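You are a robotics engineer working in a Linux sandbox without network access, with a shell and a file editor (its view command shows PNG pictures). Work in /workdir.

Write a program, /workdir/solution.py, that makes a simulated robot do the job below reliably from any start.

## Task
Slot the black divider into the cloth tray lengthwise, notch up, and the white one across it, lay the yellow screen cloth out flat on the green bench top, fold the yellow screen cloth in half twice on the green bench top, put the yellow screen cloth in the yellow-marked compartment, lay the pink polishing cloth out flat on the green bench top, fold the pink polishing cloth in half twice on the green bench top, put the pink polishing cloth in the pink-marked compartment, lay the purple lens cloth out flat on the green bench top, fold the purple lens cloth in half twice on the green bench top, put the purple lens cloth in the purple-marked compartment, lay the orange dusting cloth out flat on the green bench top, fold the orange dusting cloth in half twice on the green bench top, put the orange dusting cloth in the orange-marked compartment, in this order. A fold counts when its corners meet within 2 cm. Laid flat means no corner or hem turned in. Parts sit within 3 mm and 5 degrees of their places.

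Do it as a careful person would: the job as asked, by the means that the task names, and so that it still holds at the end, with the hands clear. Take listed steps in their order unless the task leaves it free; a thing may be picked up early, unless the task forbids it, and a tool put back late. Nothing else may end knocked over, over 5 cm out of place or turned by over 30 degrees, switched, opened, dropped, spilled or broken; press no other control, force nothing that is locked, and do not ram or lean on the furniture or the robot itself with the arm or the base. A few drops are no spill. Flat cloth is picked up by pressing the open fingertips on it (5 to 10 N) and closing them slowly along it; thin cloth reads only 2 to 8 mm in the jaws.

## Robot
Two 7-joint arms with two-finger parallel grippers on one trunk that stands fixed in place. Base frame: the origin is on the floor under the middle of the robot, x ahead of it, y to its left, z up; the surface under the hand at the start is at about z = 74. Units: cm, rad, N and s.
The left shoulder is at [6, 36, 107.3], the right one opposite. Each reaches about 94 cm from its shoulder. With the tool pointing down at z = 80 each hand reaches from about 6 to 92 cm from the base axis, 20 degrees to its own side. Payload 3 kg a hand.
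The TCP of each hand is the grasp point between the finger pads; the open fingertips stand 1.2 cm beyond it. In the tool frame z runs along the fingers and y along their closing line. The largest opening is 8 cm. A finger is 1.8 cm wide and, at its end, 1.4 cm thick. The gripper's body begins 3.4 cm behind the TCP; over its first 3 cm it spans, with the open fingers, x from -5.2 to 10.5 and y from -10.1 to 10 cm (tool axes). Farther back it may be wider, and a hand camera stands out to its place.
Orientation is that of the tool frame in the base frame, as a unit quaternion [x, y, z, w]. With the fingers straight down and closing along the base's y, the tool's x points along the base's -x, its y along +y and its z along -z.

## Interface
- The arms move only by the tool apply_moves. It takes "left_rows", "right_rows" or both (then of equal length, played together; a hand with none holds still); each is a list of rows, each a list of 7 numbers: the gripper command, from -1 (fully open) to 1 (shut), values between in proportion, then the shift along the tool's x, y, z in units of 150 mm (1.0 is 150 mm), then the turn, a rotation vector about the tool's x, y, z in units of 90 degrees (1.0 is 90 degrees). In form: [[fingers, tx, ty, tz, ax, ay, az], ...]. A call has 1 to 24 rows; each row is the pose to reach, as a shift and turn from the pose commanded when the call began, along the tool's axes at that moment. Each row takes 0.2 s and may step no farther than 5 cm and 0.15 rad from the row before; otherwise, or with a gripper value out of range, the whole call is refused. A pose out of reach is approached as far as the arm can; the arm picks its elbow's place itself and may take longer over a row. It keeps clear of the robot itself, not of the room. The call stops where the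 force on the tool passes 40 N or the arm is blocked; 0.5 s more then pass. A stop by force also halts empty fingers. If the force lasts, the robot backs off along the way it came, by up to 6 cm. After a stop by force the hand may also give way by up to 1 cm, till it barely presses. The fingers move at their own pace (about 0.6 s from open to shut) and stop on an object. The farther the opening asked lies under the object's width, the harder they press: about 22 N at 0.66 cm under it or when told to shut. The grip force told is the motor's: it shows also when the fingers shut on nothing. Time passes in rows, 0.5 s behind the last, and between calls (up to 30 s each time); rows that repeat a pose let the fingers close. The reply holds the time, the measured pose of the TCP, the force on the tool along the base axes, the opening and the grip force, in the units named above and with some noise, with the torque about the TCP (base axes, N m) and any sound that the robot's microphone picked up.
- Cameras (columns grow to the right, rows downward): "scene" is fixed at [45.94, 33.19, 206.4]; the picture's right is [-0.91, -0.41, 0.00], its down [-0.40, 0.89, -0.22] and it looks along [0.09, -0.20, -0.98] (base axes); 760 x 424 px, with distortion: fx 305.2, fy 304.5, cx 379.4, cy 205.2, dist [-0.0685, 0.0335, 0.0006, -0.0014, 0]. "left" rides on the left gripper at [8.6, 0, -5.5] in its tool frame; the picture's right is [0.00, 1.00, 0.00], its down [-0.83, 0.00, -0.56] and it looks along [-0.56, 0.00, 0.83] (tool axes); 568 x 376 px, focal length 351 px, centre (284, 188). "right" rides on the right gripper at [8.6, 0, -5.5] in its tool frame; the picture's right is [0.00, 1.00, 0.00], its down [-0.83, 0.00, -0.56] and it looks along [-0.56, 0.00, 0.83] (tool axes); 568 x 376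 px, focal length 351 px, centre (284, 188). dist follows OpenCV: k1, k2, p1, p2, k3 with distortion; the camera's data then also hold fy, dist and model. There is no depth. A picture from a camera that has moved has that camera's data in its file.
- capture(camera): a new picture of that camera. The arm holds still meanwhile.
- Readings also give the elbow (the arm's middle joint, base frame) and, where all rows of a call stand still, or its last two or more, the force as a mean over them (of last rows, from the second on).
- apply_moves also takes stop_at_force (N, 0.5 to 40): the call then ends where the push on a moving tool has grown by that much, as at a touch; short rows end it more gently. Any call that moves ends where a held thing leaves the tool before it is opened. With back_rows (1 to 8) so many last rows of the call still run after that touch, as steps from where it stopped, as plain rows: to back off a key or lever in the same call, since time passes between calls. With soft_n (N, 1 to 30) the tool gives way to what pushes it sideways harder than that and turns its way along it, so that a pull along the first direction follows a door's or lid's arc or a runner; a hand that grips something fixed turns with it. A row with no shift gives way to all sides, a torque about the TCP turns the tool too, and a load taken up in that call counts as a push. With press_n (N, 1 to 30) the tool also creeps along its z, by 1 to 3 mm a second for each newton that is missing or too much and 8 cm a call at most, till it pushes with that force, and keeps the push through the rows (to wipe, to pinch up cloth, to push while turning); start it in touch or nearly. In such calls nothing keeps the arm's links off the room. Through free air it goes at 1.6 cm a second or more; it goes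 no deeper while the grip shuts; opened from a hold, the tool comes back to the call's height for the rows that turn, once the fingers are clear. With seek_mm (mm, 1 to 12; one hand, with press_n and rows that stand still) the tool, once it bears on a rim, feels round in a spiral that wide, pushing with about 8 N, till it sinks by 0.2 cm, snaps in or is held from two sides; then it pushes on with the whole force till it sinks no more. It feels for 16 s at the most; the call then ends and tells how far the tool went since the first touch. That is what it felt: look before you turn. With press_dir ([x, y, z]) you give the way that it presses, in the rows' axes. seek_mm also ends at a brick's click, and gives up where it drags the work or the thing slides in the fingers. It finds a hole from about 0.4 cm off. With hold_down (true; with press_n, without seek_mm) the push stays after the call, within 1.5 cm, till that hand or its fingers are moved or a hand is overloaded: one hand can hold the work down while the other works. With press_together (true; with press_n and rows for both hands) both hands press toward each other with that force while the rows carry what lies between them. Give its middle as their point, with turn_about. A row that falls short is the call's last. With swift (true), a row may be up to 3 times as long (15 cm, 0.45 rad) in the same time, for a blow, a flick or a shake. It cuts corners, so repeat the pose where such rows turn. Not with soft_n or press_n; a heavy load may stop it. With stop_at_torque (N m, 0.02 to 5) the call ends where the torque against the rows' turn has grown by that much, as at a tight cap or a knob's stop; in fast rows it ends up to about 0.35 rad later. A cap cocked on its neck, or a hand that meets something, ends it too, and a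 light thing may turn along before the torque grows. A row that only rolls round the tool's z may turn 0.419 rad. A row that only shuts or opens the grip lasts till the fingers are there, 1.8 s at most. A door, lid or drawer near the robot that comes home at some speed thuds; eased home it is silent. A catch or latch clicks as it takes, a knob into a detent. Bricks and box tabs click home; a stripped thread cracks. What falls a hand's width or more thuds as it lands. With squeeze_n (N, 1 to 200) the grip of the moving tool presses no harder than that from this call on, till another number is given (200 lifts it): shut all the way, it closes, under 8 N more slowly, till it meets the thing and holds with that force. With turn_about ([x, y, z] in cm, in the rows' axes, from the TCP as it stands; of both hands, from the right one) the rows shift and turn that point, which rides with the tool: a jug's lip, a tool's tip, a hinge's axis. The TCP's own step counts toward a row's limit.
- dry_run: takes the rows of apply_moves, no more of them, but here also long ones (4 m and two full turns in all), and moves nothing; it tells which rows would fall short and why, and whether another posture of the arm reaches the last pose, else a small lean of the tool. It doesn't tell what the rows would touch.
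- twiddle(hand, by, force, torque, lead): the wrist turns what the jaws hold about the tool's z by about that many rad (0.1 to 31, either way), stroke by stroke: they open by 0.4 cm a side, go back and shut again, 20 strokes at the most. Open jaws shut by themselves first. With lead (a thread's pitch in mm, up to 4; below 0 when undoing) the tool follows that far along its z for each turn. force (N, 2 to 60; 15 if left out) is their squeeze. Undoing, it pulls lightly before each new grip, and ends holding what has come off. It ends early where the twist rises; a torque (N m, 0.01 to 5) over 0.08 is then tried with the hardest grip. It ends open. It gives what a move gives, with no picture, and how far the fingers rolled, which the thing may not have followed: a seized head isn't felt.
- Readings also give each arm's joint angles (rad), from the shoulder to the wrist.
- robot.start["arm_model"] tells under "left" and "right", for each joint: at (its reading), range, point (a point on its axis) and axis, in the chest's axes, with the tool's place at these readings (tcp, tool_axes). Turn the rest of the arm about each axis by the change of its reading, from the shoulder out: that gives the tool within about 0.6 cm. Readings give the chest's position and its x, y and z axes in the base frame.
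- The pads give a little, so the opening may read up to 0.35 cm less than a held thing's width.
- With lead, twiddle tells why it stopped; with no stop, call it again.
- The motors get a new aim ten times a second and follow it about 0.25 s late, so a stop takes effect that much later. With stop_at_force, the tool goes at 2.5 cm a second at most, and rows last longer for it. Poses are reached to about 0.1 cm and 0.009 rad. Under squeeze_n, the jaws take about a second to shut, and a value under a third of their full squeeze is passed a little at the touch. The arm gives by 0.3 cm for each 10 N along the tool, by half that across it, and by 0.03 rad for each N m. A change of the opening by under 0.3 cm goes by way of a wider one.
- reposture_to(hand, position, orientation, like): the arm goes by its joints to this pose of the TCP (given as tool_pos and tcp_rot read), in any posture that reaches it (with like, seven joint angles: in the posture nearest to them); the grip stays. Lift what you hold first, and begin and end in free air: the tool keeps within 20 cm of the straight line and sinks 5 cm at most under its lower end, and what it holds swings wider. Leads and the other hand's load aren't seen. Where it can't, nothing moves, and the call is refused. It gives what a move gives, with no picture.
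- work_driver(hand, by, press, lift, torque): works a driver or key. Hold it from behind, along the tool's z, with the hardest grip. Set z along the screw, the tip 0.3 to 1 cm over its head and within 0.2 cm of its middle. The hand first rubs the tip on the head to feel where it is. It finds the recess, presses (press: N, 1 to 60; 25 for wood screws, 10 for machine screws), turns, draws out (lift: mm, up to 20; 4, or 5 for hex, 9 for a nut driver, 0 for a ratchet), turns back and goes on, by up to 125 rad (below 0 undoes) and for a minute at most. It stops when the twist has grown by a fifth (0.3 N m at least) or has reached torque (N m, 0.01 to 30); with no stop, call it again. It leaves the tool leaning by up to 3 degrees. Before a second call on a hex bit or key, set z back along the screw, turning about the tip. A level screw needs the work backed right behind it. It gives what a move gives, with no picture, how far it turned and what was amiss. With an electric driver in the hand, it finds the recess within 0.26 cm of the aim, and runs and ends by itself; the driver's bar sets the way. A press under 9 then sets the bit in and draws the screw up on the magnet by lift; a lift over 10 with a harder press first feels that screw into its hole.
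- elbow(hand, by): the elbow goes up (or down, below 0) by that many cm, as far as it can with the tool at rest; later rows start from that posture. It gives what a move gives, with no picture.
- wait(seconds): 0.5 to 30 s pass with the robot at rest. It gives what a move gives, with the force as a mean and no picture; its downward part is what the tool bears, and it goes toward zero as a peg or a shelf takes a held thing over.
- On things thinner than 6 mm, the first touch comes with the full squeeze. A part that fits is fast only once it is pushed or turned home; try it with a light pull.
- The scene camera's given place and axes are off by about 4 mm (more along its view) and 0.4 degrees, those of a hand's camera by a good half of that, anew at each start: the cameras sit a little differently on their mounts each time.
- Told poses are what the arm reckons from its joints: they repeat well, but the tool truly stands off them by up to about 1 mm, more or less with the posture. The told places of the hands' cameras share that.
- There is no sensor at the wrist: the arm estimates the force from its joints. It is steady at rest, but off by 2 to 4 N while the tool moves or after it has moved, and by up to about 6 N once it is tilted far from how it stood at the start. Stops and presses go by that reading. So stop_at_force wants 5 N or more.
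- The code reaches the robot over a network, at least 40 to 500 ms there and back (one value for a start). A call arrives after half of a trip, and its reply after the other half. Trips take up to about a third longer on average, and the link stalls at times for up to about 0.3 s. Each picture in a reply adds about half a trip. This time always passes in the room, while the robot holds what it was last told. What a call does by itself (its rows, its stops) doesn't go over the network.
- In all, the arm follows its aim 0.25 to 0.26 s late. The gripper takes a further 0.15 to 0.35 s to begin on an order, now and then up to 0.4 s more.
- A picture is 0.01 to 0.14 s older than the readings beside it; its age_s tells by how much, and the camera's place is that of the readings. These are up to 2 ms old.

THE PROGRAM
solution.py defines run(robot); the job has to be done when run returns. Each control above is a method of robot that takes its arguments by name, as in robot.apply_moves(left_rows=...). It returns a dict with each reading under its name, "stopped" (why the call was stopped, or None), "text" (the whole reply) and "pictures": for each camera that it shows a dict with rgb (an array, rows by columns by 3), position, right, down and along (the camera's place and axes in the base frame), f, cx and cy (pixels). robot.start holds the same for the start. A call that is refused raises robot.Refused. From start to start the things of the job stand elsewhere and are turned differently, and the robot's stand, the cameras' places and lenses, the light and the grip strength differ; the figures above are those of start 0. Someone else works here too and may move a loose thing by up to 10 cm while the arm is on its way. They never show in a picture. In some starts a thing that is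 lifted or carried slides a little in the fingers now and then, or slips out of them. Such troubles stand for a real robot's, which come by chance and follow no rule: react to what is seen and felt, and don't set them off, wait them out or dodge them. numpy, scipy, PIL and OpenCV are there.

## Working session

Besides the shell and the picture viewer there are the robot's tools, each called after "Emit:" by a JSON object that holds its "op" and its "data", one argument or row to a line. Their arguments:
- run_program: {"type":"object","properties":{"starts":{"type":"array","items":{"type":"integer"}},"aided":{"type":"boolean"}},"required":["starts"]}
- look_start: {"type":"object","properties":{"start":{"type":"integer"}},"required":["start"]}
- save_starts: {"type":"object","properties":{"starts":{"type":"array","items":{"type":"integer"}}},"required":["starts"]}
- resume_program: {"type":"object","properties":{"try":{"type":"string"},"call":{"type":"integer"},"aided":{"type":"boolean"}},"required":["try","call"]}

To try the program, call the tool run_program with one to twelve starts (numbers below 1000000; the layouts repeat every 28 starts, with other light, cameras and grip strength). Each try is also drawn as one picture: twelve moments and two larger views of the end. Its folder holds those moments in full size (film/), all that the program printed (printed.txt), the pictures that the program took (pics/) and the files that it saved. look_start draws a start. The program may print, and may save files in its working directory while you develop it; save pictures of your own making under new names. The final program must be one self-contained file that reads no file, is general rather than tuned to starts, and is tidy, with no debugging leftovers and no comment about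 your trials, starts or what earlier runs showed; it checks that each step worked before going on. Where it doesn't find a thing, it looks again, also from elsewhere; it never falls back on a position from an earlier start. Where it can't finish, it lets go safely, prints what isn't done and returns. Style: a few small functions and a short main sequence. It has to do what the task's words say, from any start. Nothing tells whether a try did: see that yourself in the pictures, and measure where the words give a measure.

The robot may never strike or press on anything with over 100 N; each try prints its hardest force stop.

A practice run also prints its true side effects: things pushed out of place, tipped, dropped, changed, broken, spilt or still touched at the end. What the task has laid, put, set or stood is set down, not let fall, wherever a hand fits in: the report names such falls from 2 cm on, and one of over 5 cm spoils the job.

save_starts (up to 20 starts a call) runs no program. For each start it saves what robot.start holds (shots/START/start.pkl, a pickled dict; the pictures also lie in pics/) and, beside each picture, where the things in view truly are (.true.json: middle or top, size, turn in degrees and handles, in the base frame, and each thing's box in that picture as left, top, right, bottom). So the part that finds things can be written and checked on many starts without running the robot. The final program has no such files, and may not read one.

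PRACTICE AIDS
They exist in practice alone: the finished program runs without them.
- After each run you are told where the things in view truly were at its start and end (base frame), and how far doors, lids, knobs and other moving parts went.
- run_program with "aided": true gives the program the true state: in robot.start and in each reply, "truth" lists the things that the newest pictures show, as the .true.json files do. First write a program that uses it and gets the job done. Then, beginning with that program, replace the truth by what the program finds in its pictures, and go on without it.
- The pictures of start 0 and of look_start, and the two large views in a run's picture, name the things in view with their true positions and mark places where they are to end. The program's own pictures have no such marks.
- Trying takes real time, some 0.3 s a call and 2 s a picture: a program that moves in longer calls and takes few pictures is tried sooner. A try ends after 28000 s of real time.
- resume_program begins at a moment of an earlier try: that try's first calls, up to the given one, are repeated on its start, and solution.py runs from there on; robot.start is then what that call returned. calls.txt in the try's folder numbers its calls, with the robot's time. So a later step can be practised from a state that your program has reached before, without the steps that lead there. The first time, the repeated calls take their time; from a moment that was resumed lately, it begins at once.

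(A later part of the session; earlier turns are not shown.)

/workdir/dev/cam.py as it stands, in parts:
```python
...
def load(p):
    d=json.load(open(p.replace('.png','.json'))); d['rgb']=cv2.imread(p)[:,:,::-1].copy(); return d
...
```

```bash
cd /workdir && cat src/4_cloth.py
```

```text
# ----------------------------------------------------------- handling cloth

CLOTH_SIDE = 24.0
HANG_AXIS = np.array([50.0, 0.0])
HANG_Z = BENCH_Z + 51
VIEW_DISTANCE = 34
VIEW_TURNS = (-68, -23, 22, 67)
LEAN = 7


def facing(hand):
    """The yaw at which a hand faces the other one."""
    return -90 * SIDE[hand]


def pinch(rig, spots):
    """Press open fingertips on cloth and close them slowly along it."""
    rig.move({hand: [spot + [0, 0, 9, 0, 0, 0, 0], spot + [0, 0, 1.5, 0, 0, 0, 0], spot] for hand, spot in spots.items()})
    t0 = rig.state["t"]  #dbg
    closing = np.append([1, 1], np.linspace(1, 0, 9))
    if rig.move({hand: [pose(gap=spot[6] * share) for share in closing] for hand, spot in spots.items()}, press_n=6):
        log("   pinch stop", rig.state["stopped"][:80])  #dbg
        rig.move({hand: [pose(gap=0)] for hand in spots})
    log("   pinch %.1fs" % (rig.state["t"] - t0), [(rig.width(h), float(rig.place(h)[2])) for h in spots])  #dbg


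def check_grip(rig, *hands):
    grips(rig, hands)  #dbg
    if not all(rig.holds(hand) for hand in hands):
        raise Mishap("the cloth is not in the fingers")


def let_go(rig, hands, onward):
    """Open on the bench and leave in the direction in which the cloth was drawn."""
    rig.move({hand: [pose(gap=2), pose(gap=4), pose(),
                     *(pose(rig.place(hand)[:2] + step * onward, rig.place(hand)[2] + rise)
                       for step, rise in ((1.5, 1.5), (3, 4), (3, 8)))] for hand in hands})


def overview(rig, work, near):
    """Outlines of the cloths around a place, by colour."""
    target = np.array([np.clip(near[0], 45, 64), min(near[1], work[1] + 22), BENCH_Z])
    rig.move({"left": [view_pose(target, 54, -10, -25), pose(gap=8)], "right": [resting("right")]})
    picture = rig.look("left")
    outlines = {colour: see_cloth(picture, colour) for colour in COLOURS}
    return {colour: outline for colour, outline in outlines.items() if outline is not None}


def depth_in(outline, xy):
    """How far a point lies inside an outline; negative outside."""
    return cv2.pointPolygonTest(outline, (float(xy[0]), float(xy[1])), True)


def pick_up(rig, colour, work, yaw=0):
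    """Take a cloth, however it lies, in the left hand."""
    for near in work + np.array([[8, 25], [30, 20], [0, 0], [20, -15], [0, -35]]):
        outlines = overview(rig, work, near)
        if colour in outlines:
            break
    else:
        raise Mishap(f"the {colour} cloth was not found")
    outline = outlines.pop(colour)
    grid = middle_of(outline) + np.mgrid[-14:14:0.5, -14:14:0.5].reshape(2, -1).T

    def drawback(xy):
        crowding = sum(max(0, 6 + depth_in(other, xy)) for other in outlines.values())
        strain = max(0, abs(reach("left", xy) - 53) - 23)
        return norm(xy - work) + 5 * (max(0, 3.5 - depth_in(outline, xy)) + crowding + strain)

    spot = min(grid, key=drawback)
    pinch(rig, {"left": pose(spot, TOUCH_Z + 0.9, yaw, 0, 0, 6)})
    rig.move({"left": [pose(z=BENCH_Z + 10), pose(spot + 4 * unit(work - spot), BENCH_Z + 32)]}, pace=3.5)
    check_grip(rig, "left")


def put_aside(rig, colour, work, place):
    pick_up(rig, colour, work)
    rig.move({"left": [pose(place), pose(z=BENCH_Z + 6)]}, pace=4)
    rig.move({"left": [pose(gap=8), pose(), pose(), pose(z=BENCH_Z + 14), pose(place - [10, 0], BENCH_Z + 30)]})


# ------------------------------------------------- opening a cloth in the air

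def approach_yaw(hand):
    return -102 * SIDE[hand]


def hanging_mask(picture, colour):
    """The hanging cloth, without things of its colour on the bench behind it."""
    mask = tint_mask(picture, colour, against_grey=True)
    pixels = np.argwhere(mask)
    mask[tuple(pixels[unit(rays(picture, pixels[:, ::-1]))[:, 2] < -0.11].T)] = 0
    blobs = sorted(contours(mask), key=cv2.contourArea)
    if not blobs or cv2.contourArea(blobs[-1]) < 1500:
        raise Mishap("no cloth hangs from the hand")
    return cv2.drawContours(np.zeros_like(mask), blobs[-1:], 0, 1, -1)


def beside(picture, mask, points):
    """How far points show outside a mask: once with height counting much, once hardly."""
    pixels = project(picture, points).T[::-1]
    return np.array([map_coordinates(distance_transform_edt(mask == 0, sampling=(weight, 1)), pixels, order=0, cval=999)
                     for weight in (4, 0.15)]) * VIEW_DISTANCE / picture["f"]


def hanging_shape(rig, holder, colour):
    """Turn the cloth before the other hand's camera and carve its lower part out of space.

    Returns points measured from the grip, and the margin that the cloth's sway added to them.
    """
    viewer, grip = OTHER[holder], np.append(HANG_AXIS, HANG_Z)

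    def misses(points, turn, level):
        view = view_pose(grip + [0, 0, level + 8], VIEW_DISTANCE, approach_yaw(viewer), 70)
        rig.move({holder: [pose(HANG_AXIS, HANG_Z, facing(holder) + turn, 0, 0)], viewer: [view]}, smooth=True, hold=1)
        picture = rig.look(viewer)
        keep_view(rig, holder, picture, turn)  #dbg
        return beside(picture, hanging_mask(picture, colour), grip + turned(points, turn))

    plane = turned(np.mgrid[0:1, -15:15:0.3, -37:-3:0.3].reshape(3, -1).T, approach_yaw(viewer) - VIEW_TURNS[0])
    low = np.min(plane[:, 2] + 3 * misses(plane, VIEW_TURNS[0], -31)[0])
    space = np.mgrid[-13:13:0.3, -13:13:0.3, low - 7:low + 11:0.3].reshape(3, -1).T
    strict, loose = np.sort([misses(space, turn, low) for turn in VIEW_TURNS], axis=0).swapaxes(0, 1)
    miss = np.maximum(strict[-2], loose[-1])  # a tip seen edge-on may be missing from one view
    margin = miss[np.argmin(space[:, 2] + 3 * miss)] + 0.3
    if margin > 3:
        raise Mishap("the hanging cloth cannot be made out")
    return space[miss < margin], margin


def corner_hold(shape):
    """The lowest corner of a hanging shape and the side from which it is easiest to reach."""
    tip = shape[shape[:, 2].argmin()]
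    tip = shape[(norm(shape - tip) < 1.8) & (shape[:, 2] < tip[2] + 1.3)].mean(axis=0)
    spot = np.append(tip[:2], shape[:, 2].min() + 1.4)
    around = (shape - spot)[shape[:, 2] < spot[2] + 6, :2]
    return spot, {side: np.max(around @ towards(side)) for side in range(0, 360, 10)}


def hem_holds(shape, margin):
    """The two places where the hems rise from the lowest corner, each with the side it faces."""
    level = shape[:, 2].min() + 5
    cut = shape[np.abs(shape[:, 2] - level) < 0.2, :2]
    across = np.linalg.svd(cut - cut.mean(axis=0), full_matrices=False)[2][0]
    holds = []
    for out in (across, -across):
        extent = cut @ out
        end = cut[extent > extent.max() - 2].mean(axis=0)
        holds.append((np.append(end + (extent.max() - margin - 1.2 - end @ out) * out, level), heading(out)))
    return holds


def turn_for(holder, side):
    """How far the holder must turn to show a side of the cloth to the other hand."""
    return wrap(approach_yaw(OTHER[holder]) + 180 - side)


def take_hanging(rig, holder, spot, side):
    """Close the free hand, held level, on a spot of the hanging cloth."""
    taker, turn = OTHER[holder], turn_for(holder, side)
    xy, z = HANG_AXIS + turned(spot[:2], turn), HANG_Z + spot[2]
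    yaw = approach_yaw(taker)
    back = pose(xy - 10 * towards(yaw), z - 1, yaw, 85, 0, 6)
    rig.move({holder: [pose(yaw=facing(holder) + turn)], taker: [back]}, smooth=True, hold=6)
    aim_error(rig, taker, np.append(xy, z), turn)  #dbg
    rig.move({taker: [pose(xy - 4 * towards(yaw)), pose(xy, z), pose(), pose(gap=3), pose(gap=0)]}, pace=2, hold=3)
    grips(rig, [taker])  #dbg
    if not rig.holds(taker):
        rig.move({taker: [pose(gap=8), back]})
    return rig.holds(taker)


def level_hands(rig, holder, span, z, pitch):
    """Swing the two grips side by side."""
    taker = OTHER[holder]
    start = {hand: rig.measured(hand) for hand in SIDE}
    middle, apart = (rig.place(holder) + rig.place(taker)) / 2, rig.place(holder) - rig.place(taker)
    ways = {holder: [], taker: []}
    for share in (0.25, 0.5, 0.75, 1):
        half = unit(unit(apart) * (1 - share) + [0, SIDE[holder] * share, 0]) * (norm(apart) * (1 - share) + span * share) / 2
        for hand, sign in ((holder, 1), (taker, -1)):
            place = middle * (1 - share) + np.append(HANG_AXIS, z) * share + sign * half
            yaw = np.interp(share, [0, 0.6], [start[hand][3], facing(hand)])
            ways[hand].append(pose(place, place[2], yaw, start[hand][4] * (1 - share) + pitch * share, 0))
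    rig.move(ways, pace=4.2)


def hand_over(rig, holder):
    taker = OTHER[holder]
    level_hands(rig, holder, min(norm(rig.place(holder) - rig.place(taker)) - 0.5, 13), HANG_Z - 9, 45)
    check_grip(rig, taker)
    away = HANG_AXIS + [0, 24 * SIDE[holder]]
    rig.move({holder: [pose(gap=8), pose(), pose(), pose(away), pose(z=HANG_Z - 20, yaw=approach_yaw(holder), pitch=60)],
              taker: [pose(), pose(), pose(), pose(z=HANG_Z - 4), pose(HANG_AXIS, HANG_Z, facing(taker) - 30, 0)]})


def pair(middle, z, yaw, span):
    """Waypoints of two hands that face each other; yaw runs from the left to the right one."""
    return {hand: pose(middle - SIDE[hand] * span / 2 * towards(yaw), z, yaw + 90 - 90 * SIDE[hand], LEAN, 0)
            for hand in SIDE}


def carry(rig, pairs, **options):
    rig.move({hand: [both[hand] for both in pairs] for hand in SIDE}, **options)


def lay_down(rig, end, angle, span, drop):
    """Draw a cloth that hangs between the hands onto the bench, ending with the grips at a place."""
    onward = towards(angle)
    way = [pair(end - back * onward, TOUCH_Z + height, angle - 90, span) for back, height in
           ((drop + 4, drop + 5), (drop + 3.5, drop + 1), (drop - 3, drop - 4), (3.5, 2.8), (0, 0.8))]
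    carry(rig, way[:1], smooth=True, hold=3)
    check_grip(rig, *SIDE)
    corners(rig, "hanging")  #dbg
    carry(rig, way[1:], pace=2.5)
    let_go(rig, SIDE, onward)


def open_in_air(rig, colour, work):
    """Regrip until the cloth hangs by a corner, take a far hem too and lay it down with one fold left in it."""
    rig.move({"left": [pose(), pose(HANG_AXIS, HANG_Z, facing("left") - 40)],
              "right": [pose((55, -42), 104, 100, 0), pose((55, -30), 104, approach_yaw("right"), 55)]})
    holder = "left"
    for _ in range(7):
        shape, margin = hanging_shape(rig, holder, colour)
        log("  hang", holder, "t", rig.state["t"], "low", shape[:, 2].min().round(1), "margin", margin)  #dbg
        if shape[:, 2].min() > -1.2 * CLOTH_SIDE:
            spot, bulk = corner_hold(shape)
            side = min(bulk, key=lambda side: max(bulk[side], 2.5) + (turn_for(holder, side) / 75) ** 2)
            if take_hanging(rig, holder, spot, side):
                hand_over(rig, holder)
                holder = OTHER[holder]
        elif take_hanging(rig, holder, *min(hem_holds(shape, margin), key=lambda hold: abs(turn_for(holder, hold[1])))):
            span = norm(rig.place("left") - rig.place("right")) + 0.5
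            level_hands(rig, holder, span, HANG_Z - 17, 15)
            angle = -22 * SIDE[holder]
            lay_down(rig, work + 8 * towards(angle) + [0, 4 * SIDE[holder]], angle, span, 0.8 * CLOTH_SIDE)
            return
    raise Mishap("the cloth would not open")


# --------------------------------------------------- flattening and folding

def survey(rig, colour, work):
    """Outline of the cloth in the work area, seen from above."""
    rig.move({"left": [view_pose(np.append(work, BENCH_Z), 45, -90, -28), pose(gap=8)],
              "right": [pose(work - [3, 36], BENCH_Z + 22, 80, 0, 0, 8)]})
    picture = rig.look("left")
    outline = see_cloth(picture, colour)
    keep_survey(rig, picture, outline, work)  #dbg
    if outline is None:
        raise Mishap(f"the {colour} cloth is not in the work area")
    return outline


def free_hem(outline):
    """The left and right corner of the hem that lies most nearly straight and square, or None."""
    found = []
    tips = see_corners(outline)
    for first, ahead, back in tips:
        for second, on, behind in tips:
            along = unit(second - first)
            bends = [heading(ahead), heading(-behind), heading(back) - 90, heading(on) - 90] - heading(along)
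            awkward = max(0, abs(wrap(heading(along) - 98, 180)) - 40)
            flaw = abs(norm(second - first) - CLOTH_SIDE + 0.3) + np.abs(wrap(bends)).sum() / 12 + awkward / 6
            found.append((flaw, first, second, turned(along, 90)))
    flaw, first, second, inward = min(found, key=lambda hem: hem[0], default=(np.inf,) * 4)
    log("  hem flaw", np.round(flaw, 1), first, second)  #dbg
    if flaw > 8:
        return None
    return (first, second, inward) if (first - second) @ towards(98) > 0 else (second, first, inward)


def pinch_hem(rig, left, right, inward):
    """Take a hem by both corners; returns the middle, yaw and span of the grips."""
    middle, span = (left + right) / 2 + TUNE("inset", 0.3) * inward, norm(right - left) - 2.8
    yaw = wrap(heading(right - left) + 90) - 90
    spots = pair(middle, TOUCH_Z + 0.5, yaw, span)
    pinch(rig, {hand: np.append(spot[:6], TUNE("gap", 4)) for hand, spot in spots.items()})
    corners(rig, "pinched")  #dbg
    carry(rig, [pair(middle + inward, TOUCH_Z + 3, yaw, span)], pace=2)
    check_grip(rig, *SIDE)
    return middle, yaw, span


def lay_by_hem(rig, hem, work):
    middle, yaw, span = pinch_hem(rig, *hem)
    carry(rig, [pair(middle + 11 * hem[2], BENCH_Z + CLOTH_SIDE + 7, yaw, span)], pace=3.5)
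    lay_down(rig, work + [CLOTH_SIDE / 2 - 1, 0], 0, span, CLOTH_SIDE - 1)


def misshape(outline, length, width):
    """How far, at worst, an outline is from a full rectangle of a size."""
    box = see_rectangle(outline)
    sides = norm(box - np.roll(box, -1, axis=0))
    blunt = max(-depth_in(outline, corner) for corner in box)
    ragged = max(abs(depth_in(np.float32(box), xy)) for xy in outline)
    log("  shape", sides, "blunt %.2f ragged %.2f" % (blunt, ragged))  #dbg
    return max(blunt, ragged, *np.abs(sides - [length, width] * 2))


def lay_flat(rig, colour, work):
    pick_up(rig, colour, work)
    open_in_air(rig, colour, work)
    for _ in range(4):
        outline = survey(rig, colour, work)
        if cv2.contourArea(outline) > 0.9 * CLOTH_SIDE ** 2 and misshape(outline, CLOTH_SIDE, CLOTH_SIDE) < 1.2:
            return outline
        hem = free_hem(outline)
        if hem is None:
            break
        try:
            lay_by_hem(rig, hem, work)
        except Mishap as mishap:
            log("  MISHAP", mishap)  #dbg
            set_down(rig, work)
    raise Mishap("the cloth does not lie flat")


def fold_arc(length, land):
    """Run and height of the grip on its way over a fold."""
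    run = length - 2
    return ((0.35 * run, 8.8), (0.6 * run, 9.3), (run - 2, land + 2.2), (run, land))


def fold_first(rig, outline):
    """Fold the far hem onto the near one with both hands."""
    near_left, near_right, far_right, far_left = see_rectangle(outline)
    over = (near_left + near_right - far_left - far_right) / 2
    middle, yaw, span = pinch_hem(rig, far_left, far_right, unit(over))
    carry(rig, [pair(middle + run * unit(over), TOUCH_Z + height, yaw, span)
                for run, height in fold_arc(norm(over), 1.1)], pace=2)
    corners(rig, "over")  #dbg
    let_go(rig, SIDE, unit(over))


def fold_second(rig, outline):
    """Fold the left end onto the right one."""
    near_left, near_right, far_right, far_left = see_rectangle(outline)
    over = (near_right + far_right - near_left - far_left) / 2
    spot = 0.55 * near_left + 0.45 * far_left + TUNE("inset2", 0.3) * unit(over)
    pinch(rig, {"left": pose(spot, TOUCH_Z + 0.6, heading(over) + 90, 0, TUNE("roll2", -3), TUNE("gap2", 4))})
    corners(rig, "pinched")  #dbg
    rig.move({"left": [pose(spot + unit(over), TOUCH_Z + 3, roll=0)]}, pace=2)
    check_grip(rig, "left")
    rig.move({"left": [pose(spot + run * unit(over), TOUCH_Z + height) for run, height in fold_arc(norm(over), 1.4)]}, pace=2)
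    corners(rig, "over")  #dbg
    let_go(rig, ["left"], unit(over))


def stow(rig, outline, mark):
    """Take the folded cloth by its open end and draw it down into a compartment."""
    near_left, near_right, far_right, far_left = see_rectangle(outline)
    inward = unit(near_left + far_left - near_right - far_right)
    spot = 0.55 * near_right + 0.45 * far_right + TUNE("inset3", 0.3) * inward
    rig.move({"left": [resting("left")], "right": [pose(yaw=heading(inward) - 90)]})
    pinch(rig, {"right": pose(spot, TOUCH_Z + 1, heading(inward) - 90, 0, TUNE("roll3", 6), TUNE("gap3", 5))})
    corners(rig, "pinched")  #dbg
    onward = towards(-90)
    end = mark + 5 * onward
    rig.move({"right": [pose(spot + inward, TOUCH_Z + 4, roll=0), pose(spot + 6 * inward, TOUCH_Z + 19),
                        pose(end - 11 * onward, yaw=0)]}, pace=3, hold=2)
    check_grip(rig, "right")
    corners(rig, "hanging")  #dbg
    rig.move({"right": [pose(end - back * onward, TOUCH_Z + height) for back, height in ((11, 12), (6, 9), (2, 5), (0, 1.6))]}, pace=2)
    rig.move({"right": [pose(gap=2), pose(), pose(), pose(z=TOUCH_Z + 12)]}, pace=2)
    corners(rig, "stowed")  #dbg


def set_down(rig, work):
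    """Lower whatever cloth the hands hold onto the work area, open them and lift them clear."""
    holding = [hand for hand in SIDE if rig.holds(hand)]
    if holding and max(rig.place(hand)[2] for hand in holding) > BENCH_Z + 8:
        keeper = max(holding, key=lambda hand: rig.place(hand)[2])
        free = OTHER[keeper]
        rig.move({free: [pose(gap=8), pose(), pose(rig.place(free)[:2] + [0, 10 * SIDE[free]], max(rig.place(free)[2], 100)), resting(free)]})
        rig.move({keeper: [pose(work, max(rig.place(keeper)[2] - 15, 90), facing(keeper), 0, 0), pose(z=BENCH_Z + 6)]})
    rig.move({hand: [pose(gap=8), pose(), pose(), pose(z=max(rig.place(hand)[2], BENCH_Z + 16))] for hand in SIDE})
```

```bash
cd /workdir && cat runs/013_start49/trace.txt; cat runs/013_start49/calls.txt | cut -c1-300; python3 - <<'E'
import pickle,numpy as np
for s in range(28):
    d=pickle.load(open(f'shots/{s}/start.pkl','rb'))
    print(s,d['left_tool_pos'],d['right_tool_pos'],np.round(d['left_joint angles'],2),d['left_elbow'])
E
cat dev/showrec.py dev/cam.py dev/mock.py dev/kin.py; cat /tmp/t1.py
```

```text
2.5 r [ 42.73 -30.38 114.82   8.65 -24.32  -0.13   8.  ] F[-0.1 -1.9 -1.7] q[ 0.04 -0.3   0.1   2.15  0.02  1.72 -0.03] l [ 43.97  37.77 105.92 -59.9    0.51   0.03   8.  ] F[-0.6  0.3  0.7] q[ 0.38 -0.55 -0.41  2.6  -0.23  1.06 -0.9 ] {} stopped in row 8 (left hand): the arm was blocked; the commanded pose is now the measured one
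1 2.5 s apply_moves
0 [50.36, 11.35, 99.9] [47.69, -31.64, 100.4] [ 0.37 -0.03  0.13  2.3   0.    0.87  0.5 ] [12.41, 32.28, 139.11]
1 [64.28, 16.44, 99.17] [63.48, -28.81, 105.49] [ 0.24  0.28  0.09  1.91 -0.03  0.95  0.34] [22.0, 31.31, 135.39]
2 [48.94, 18.94, 101.4] [62.29, -29.82, 104.44] [ 0.26 -0.18  0.11  2.44  0.03  0.89  0.36] [7.98, 34.48, 139.89]
3 [52.8, 12.48, 98.11] [59.9, -27.43, 104.6] [ 0.38  0.04  0.09  2.26 -0.    0.84  0.47] [14.68, 31.81, 138.51]
4 [59.34, 15.55, 98.24] [51.36, -31.17, 105.54] [ 0.29  0.17  0.08  2.09 -0.02  0.88  0.38] [18.7, 31.49, 137.01]
5 [63.29, 26.36, 106.37] [61.06, -26.61, 105.21] [ 0.1   0.11  0.07  1.96 -0.01  1.08  0.17] [17.4, 34.29, 137.9]
6 [59.2, 21.8, 103.32] [51.16, -25.06, 98.3] [ 0.18  0.05  0.09  2.11 -0.    0.98  0.27] [15.48, 33.61, 138.52]
7 [48.26, 5.08, 103.08] [46.53, -38.57, 103.6] [ 0.56 -0.03  0.07  2.21  0.    0.96  0.63] [11.92, 31.6, 139.1]
8 [64.86, 15.09, 102.09] [52.23, -34.34, 101.62] [ 0.26  0.28  0.09  1.84 -0.03  1.03  0.36] [21.8, 31.09, 135.48]
9 [61.64, 18.25, 102.31] [60.13, -25.93, 103.97] [ 0.2   0.16  0.11  2.   -0.02  0.99  0.32] [18.51, 32.48, 137.2]
10 [60.93, 19.62, 101.2] [58.58, -19.16, 103.72] [ 0.2   0.14  0.1   2.05 -0.02  0.95  0.3 ] [18.08, 32.8, 137.5]
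11 [58.52, 15.02, 108.58] [49.9, -21.15, 105.11] [ 0.31  0.04  0.07  1.98 -0.    1.12  0.38] [14.89, 32.49, 138.5]
12 [52.29, 14.6, 100.3] [47.28, -24.37, 100.06] [ 0.35 -0.03  0.08  2.29  0.    0.88  0.43] [12.58, 32.8, 139.11]
13 [50.81, 21.19, 105.55] [59.92, -32.59, 103.64] [ 0.22 -0.21  0.1   2.34  0.02  1.    0.3 ] [7.27, 34.9, 139.91]
14 [56.89, 17.52, 105.91] [47.62, -22.71, 106.45] [ 0.27 -0.01  0.08  2.11  0.    1.04  0.35] [13.59, 33.2, 138.9]
15 [52.8, 22.53, 98.61] [59.06, -27.61, 103.36] [ 0.19 -0.06  0.09  2.38  0.    0.82  0.27] [11.9, 34.11, 139.4]
16 [48.28, 4.91, 99.57] [43.96, -35.47, 98.4] [ 0.5   0.02  0.13  2.25 -0.    0.87  0.64] [13.31, 30.82, 138.68]
17 [67.05, 16.26, 102.71] [44.37, -28.21, 105.32] [ 0.22  0.32  0.1   1.75 -0.04  1.07  0.34] [23.18, 31.3, 134.67]
18 [63.36, 20.75, 98.16] [55.89, -32.39, 108.65] [ 0.18  0.23  0.08  2.01 -0.02  0.9   0.28] [20.9, 32.61, 136.2]
19 [59.5, 18.14, 101.78] [54.4, -27.75, 102.4] [ 0.21  0.1   0.12  2.08 -0.02  0.96  0.33] [16.99, 32.68, 137.87]
20 [51.52, 13.41, 98.08] [56.88, -32.22, 107.28] [0.36 0.   0.1  2.32 0.   0.82 0.46] [13.4, 32.3, 138.91]
21 [40.9, 3.59, 105.63] [52.23, -40.29, 102.93] [ 0.61 -0.2   0.14  2.33  0.03  1.01  0.72] [6.92, 34.01, 139.89]
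22 [68.25, 14.35, 98.31] [56.72, -28.81, 103.47] [ 0.25  0.42  0.1   1.73 -0.05  1.    0.36] [25.51, 30.22, 132.79]
23 [54.44, 28.58, 101.03] [63.66, -28.86, 99.4] [ 0.07 -0.09  0.08  2.35  0.01  0.89  0.15] [11.1, 34.99, 139.49]
24 [51.2, 11.94, 98.13] [48.0, -24.95, 101.1] [ 0.39  0.01  0.1   2.3  -0.    0.83  0.49] [13.62, 31.99, 138.78]
25 [66.77, 14.94, 103.84] [51.04, -30.67, 107.95] [ 0.26  0.32  0.08  1.73 -0.03  1.1   0.35] [22.81, 30.8, 134.79]
26 [50.66, 11.35, 98.11] [43.69, -27.12, 99.62] [ 0.37  0.01  0.13  2.31 -0.    0.82  0.51] [13.4, 31.9, 138.79]
27 [50.42, 30.59, 99.82] [55.82, -20.93, 104.5] [ 0.04 -0.2   0.08  2.5   0.02  0.84  0.11] [7.71, 35.31, 139.9]
import sys,glob; sys.path.insert(0,'/workdir/dev')
from cam import *
n=int(sys.argv[1]); res=float(sys.argv[2]); tags=sys.argv[3].split(','); ims=[]
for d in sys.argv[4:]:
    for e in records(d+'/rec.pkl'):
        if tags!=['all'] and e['tag'] not in tags: continue
        W=e['W']; S=19
        im=top(e['pic'],W[0]-S,W[0]+S,W[1]-S,W[1]+S,res)
        im=np.clip(im*1.3,0,255).astype(np.uint8)
        if e['truth']:
            for c in e['truth']['own_corners']: cv2.circle(im,(int((W[1]+S-c[1])/res),int((W[0]+S-c[0])/res)),2,(255,255,255),1)
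        cv2.putText(im,f"{d.split('start')[-1]} {e['tag']} {e['t']:.0f}s {e['truth']['lies_open'] if e['truth'] else ''}",(2,12),0,0.42,(255,255,255),1); ims.append(im)
save('/workdir/view/a.png',grid(ims,n))
import numpy as np, cv2, json, pickle
def project(pic, P):
    P=np.asarray(P,float); d=P-np.array(pic['position'])
    x=d@np.array(pic['right']); y=d@np.array(pic['down']); z=d@np.array(pic['along'])
    z=np.maximum(z,1e-3); x=x/z; y=y/z
    if pic.get('dist') is not None:
        k1,k2,p1,p2,k3=pic['dist']; r2=x*x+y*y; k=1+k1*r2+k2*r2**2+k3*r2**3
        x,y=x*k+2*p1*x*y+p2*(r2+2*x*x), y*k+p1*(r2+2*y*y)+2*p2*x*y
    return np.stack([pic['f']*x+pic['cx'], pic.get('fy',pic['f'])*y+pic['cy']],-1)
def top(pic,x0,x1,y0,y1,res,z=74.0):
    # up = +x, left = +y
    xs=np.arange(x1,x0,-res); ys=np.arange(y1,y0,-res)
    X,Y=np.meshgrid(xs,ys,indexing='ij')
    uv=project(pic,np.stack([X,Y,np.full_like(X,z)],-1)).astype(np.float32)
    return cv2.remap(pic['rgb'],uv[...,0],uv[...,1],cv2.INTER_CUBIC)
def load(p):
    d=json.load(open(p.replace('.png','.json'))); d['rgb']=cv2.imread(p)[:,:,::-1].copy(); return d
def save(p,im): cv2.imwrite(p,np.ascontiguousarray(im[:,:,::-1]))
def grid(ims,n):
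    h=max(i.shape[0] for i in ims); w=max(i.shape[1] for i in ims)
    ims=[cv2.copyMakeBorder(i,0,h-i.shape[0],0,w-i.shape[1],cv2.BORDER_CONSTANT) for i in ims]
    while len(ims)%n: ims.append(np.zeros_like(ims[0]))
    return np.vstack([np.hstack(ims[r:r+n]) for r in range(0,len(ims),n)])
def records(path):
    import os
    if not os.path.exists(path): return
    with open(path,'rb') as f:
        while True:
            try: e=pickle.load(f)
            except EOFError: return
            e['pic']['rgb']=cv2.imdecode(e['pic']['rgb'],1); yield e
"""Kinematic stand-in: checks row limits, reach and Python errors of the motion routines."""
import sys,pickle,os; sys.path.insert(0,'/workdir/dev')
import kin, cam
import numpy as np
from scipy.spatial.transform import Rotation as Rot
class Mock:
    class Refused(Exception): pass
    def __init__(s):
        s.start=pickle.load(open('/workdir/shots/0/start.pkl','rb')); s.s={k:v for k,v in s.start.items() if k!='pictures'}; s.s['text']=''; s.pics=[]
    def apply_moves(s,**k):
        st=dict(s.s)
        for h in ('left','right'):
            rows=k.get(h+'_rows')
            if rows is None: continue
            assert 1<=len(rows)<=24; n=len(rows)
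            p0=np.array(st[h+'_tool_pos']); R0=Rot.from_quat(st[h+'_tcp_rot']).as_matrix(); p,R=p0,R0; q=st[h+'_joint angles']; worst=0
            for r in rows:
                assert np.isfinite(r).all()
                p2=p0+R0@np.array(r[1:4])*15; R2=R0@Rot.from_rotvec(np.array(r[4:])*np.pi/2).as_matrix()
                assert np.linalg.norm(p2-p)<5 and Rot.from_matrix(R.T@R2).magnitude()<0.15,(p2-p,Rot.from_matrix(R.T@R2).magnitude())
                p,R=p2,R2; q,e=kin.ik(h,q,p,R); worst=max(worst,e)
            if worst>0.3: print('  short',h,round(worst,1),p,q,[f.function for f in __import__('inspect').stack()[4:6]])
            st[h+'_tool_pos']=p; st[h+'_tcp_rot']=Rot.from_matrix(R).as_quat(); st[h+'_joint angles']=q; st[h+'_width']=max(0.2,4*(1-rows[-1][0]))
        st['t']=round(st['t']+0.2*n+0.8,1); st['stopped']=None; s.s=st; return st
    def capture(s,camera): return {'pictures':{camera:s.pics.pop(0) if s.pics else s.start['pictures'][camera]}}
os.chdir('/tmp'); exec(open('/workdir/solution.py').read())
import numpy as np, pickle
from scipy.spatial.transform import Rotation as Rot
M=pickle.load(open('/workdir/shots/0/start.pkl','rb'))['arm_model']
DOWN=np.diag([-1.,1,-1])
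def tool(yaw=0.0, pitch=0.0, roll=0.0): return Rot.from_euler('ZYX', [yaw, -pitch, roll], degrees=True).as_matrix() @ DOWN
def fk(h,q):
    m=M[h]; R=np.eye(3); t=np.array([0,0,107.3]); P=[];A=[]
    for i in range(7):
        p=np.array(m['point'][i]); a=np.array(m['axis'][i]); a/=np.linalg.norm(a)
        P.append(R@p+t); A.append(R@a)
        Q=Rot.from_rotvec(a*(q[i]-m['at'][i])).as_matrix(); t=t+R@(p-Q@p); R=R@Q
    return R@m['tcp']+t, R@np.array(m['tool_axes']).T, np.array(P), np.array(A)
def ik(h,q,p,R,it=30):
    q=np.array(q,float); lim=np.array(M[h]['range'])
    for _ in range(it):
        x,Q,P,A=fk(h,q); e=np.r_[(p-x)/100,Rot.from_matrix(R@Q.T).as_rotvec()*0.3]
        if np.abs(e).max()<2e-4: break
        J=np.vstack([np.cross(A,x-P).T/100,A.T*0.3])
        free=np.ones(7)
        for _ in range(3):
            Jf=J*free; dq=Jf.T@np.linalg.solve(Jf@Jf.T+1e-4*np.eye(6),e)
            bad=((q<=lim[:,0]+1e-6)&(dq<0))|((q>=lim[:,1]-1e-6)&(dq>0))
            if not bad.any(): break
            free[bad]=0
        q=np.clip(q+dq*min(1,0.2/np.abs(dq).max()),lim[:,0],lim[:,1])
    return q,np.abs(e).max()*100
def track(h,q,p,R):
    x,Q,_,_=fk(h,q); rv=Rot.from_matrix(R@Q.T).as_rotvec(); p=np.array(p,float)
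    n=int(max(np.linalg.norm(p-x)/3,np.linalg.norm(rv)/0.1))+1
    for a in np.arange(1,n+1)/n: q,e=ik(h,q,x+a*(p-x),Rot.from_rotvec(a*rv).as_matrix()@Q)
    return q,e
exec(open('/workdir/dev/mock.py').read())
H=[e for s in (1,3,17) for e in pickle.load(open(f'/workdir/runs/012_start{s}/hang.pkl','rb'))]
shapes=[]
for e in H:
    sh=np.mgrid[-13:13:0.3,-13:13:0.3,-36:-4:0.3].reshape(3,-1).T; g=np.r_[HANG_AXIS,HANG_Z]
    miss=[]
    for i,turn in ((1,-60),(2,-30),(4,30),(6,90)):
        p=e['views'][i]['pic']; m=cv2.drawContours(np.zeros((376,568),np.uint8),[max(contours(tint_mask(p,'yellow',True)),key=cv2.contourArea)],0,1,-1); hanging_mask(p,'yellow')
        miss.append(beside(p,m,g+turned(sh,-SIDE[e['holder']]*turn)))
    a,b=np.sort(miss,0).swapaxes(0,1); miss=np.maximum(a[-2],b[-1])
    mg=miss[np.argmin(sh[:,2]+3*miss)]+.3; sh=sh[miss<mg]
    c=e['views'][3]['corners']-g; print(round(mg,2),c[c[:,2].argmin()],corner_hold(sh)[0],hem_holds(sh,mg)); shapes.append((sh,mg))
for s in (1,3,17):
    e=pickle.load(open(f'/workdir/runs/012_start{s}/rec.pkl','rb'))[0]; o=see_cloth(e['pic'],'yellow'); print([c[0] for c in see_corners(o)],free_hem(o),see_rectangle(o).ravel(),misshape(o,24,24))
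def box(x0,x1,y0,y1):
    c=np.array([[x0,y0],[x1,y0],[x1,y1],[x0,y1],[x0,y0]]); return np.float32(np.vstack([np.linspace(c[i],c[i+1],100) for i in range(4)]))
real_shape=hanging_shape
for off in (-10,10):
    print('off',off); rig=Rig(Mock()); tray=np.array([45,-31.+off]); work=tray+[3,44]; y=work[1]
    for h in SIDE: calibrate(rig,h,tray)
    overview_=overview
    def fake(rig,work,near): overview_(rig,work,near); return {'orange':box(55,75,y,y+20),'pink':box(30,48,y+29,y+49)}
    overview=fake
    put_aside(rig,'orange',work,work+[32,21])
    for h in ['right']+['left']*(off>0):
        look_at(rig,h,(68,-6),-13); take_divider(rig,h,np.array([72,off-3.]),85); look_at(rig,h,tray); insert_divider(rig,h,tray,0); press_home(rig,h)
    t=rig.state['t']; pick_up(rig,'pink',work); overview=overview_
    seq=[shapes[0],shapes[1]] if off<0 else [shapes[0],shapes[0],shapes[4]]
    hanging_mask=lambda p,c: np.ones((376,568),np.uint8); beside=lambda p,m,x: np.array([10.*(x[:,2]<HANG_Z+seq[0][0][:,2].min())]*2)
    hanging_shape=lambda *a: (real_shape(*a),seq.pop(0))[1]
    open_in_air(rig,'pink',work); see_cloth=lambda *a: box(36,60,y-12,y+12)
    o=survey(rig,'pink',work); lay_by_hem(rig,free_hem(o),work); survey(rig,'pink',work); fold_first(rig,o); survey(rig,'pink',work); fold_second(rig,box(36,48,y-12,y+12)); survey(rig,'pink',work); stow(rig,box(36,48,y-12,y),tray-[8.7,8.2]); set_down(rig,work); print(rig.state['t']-t)
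```

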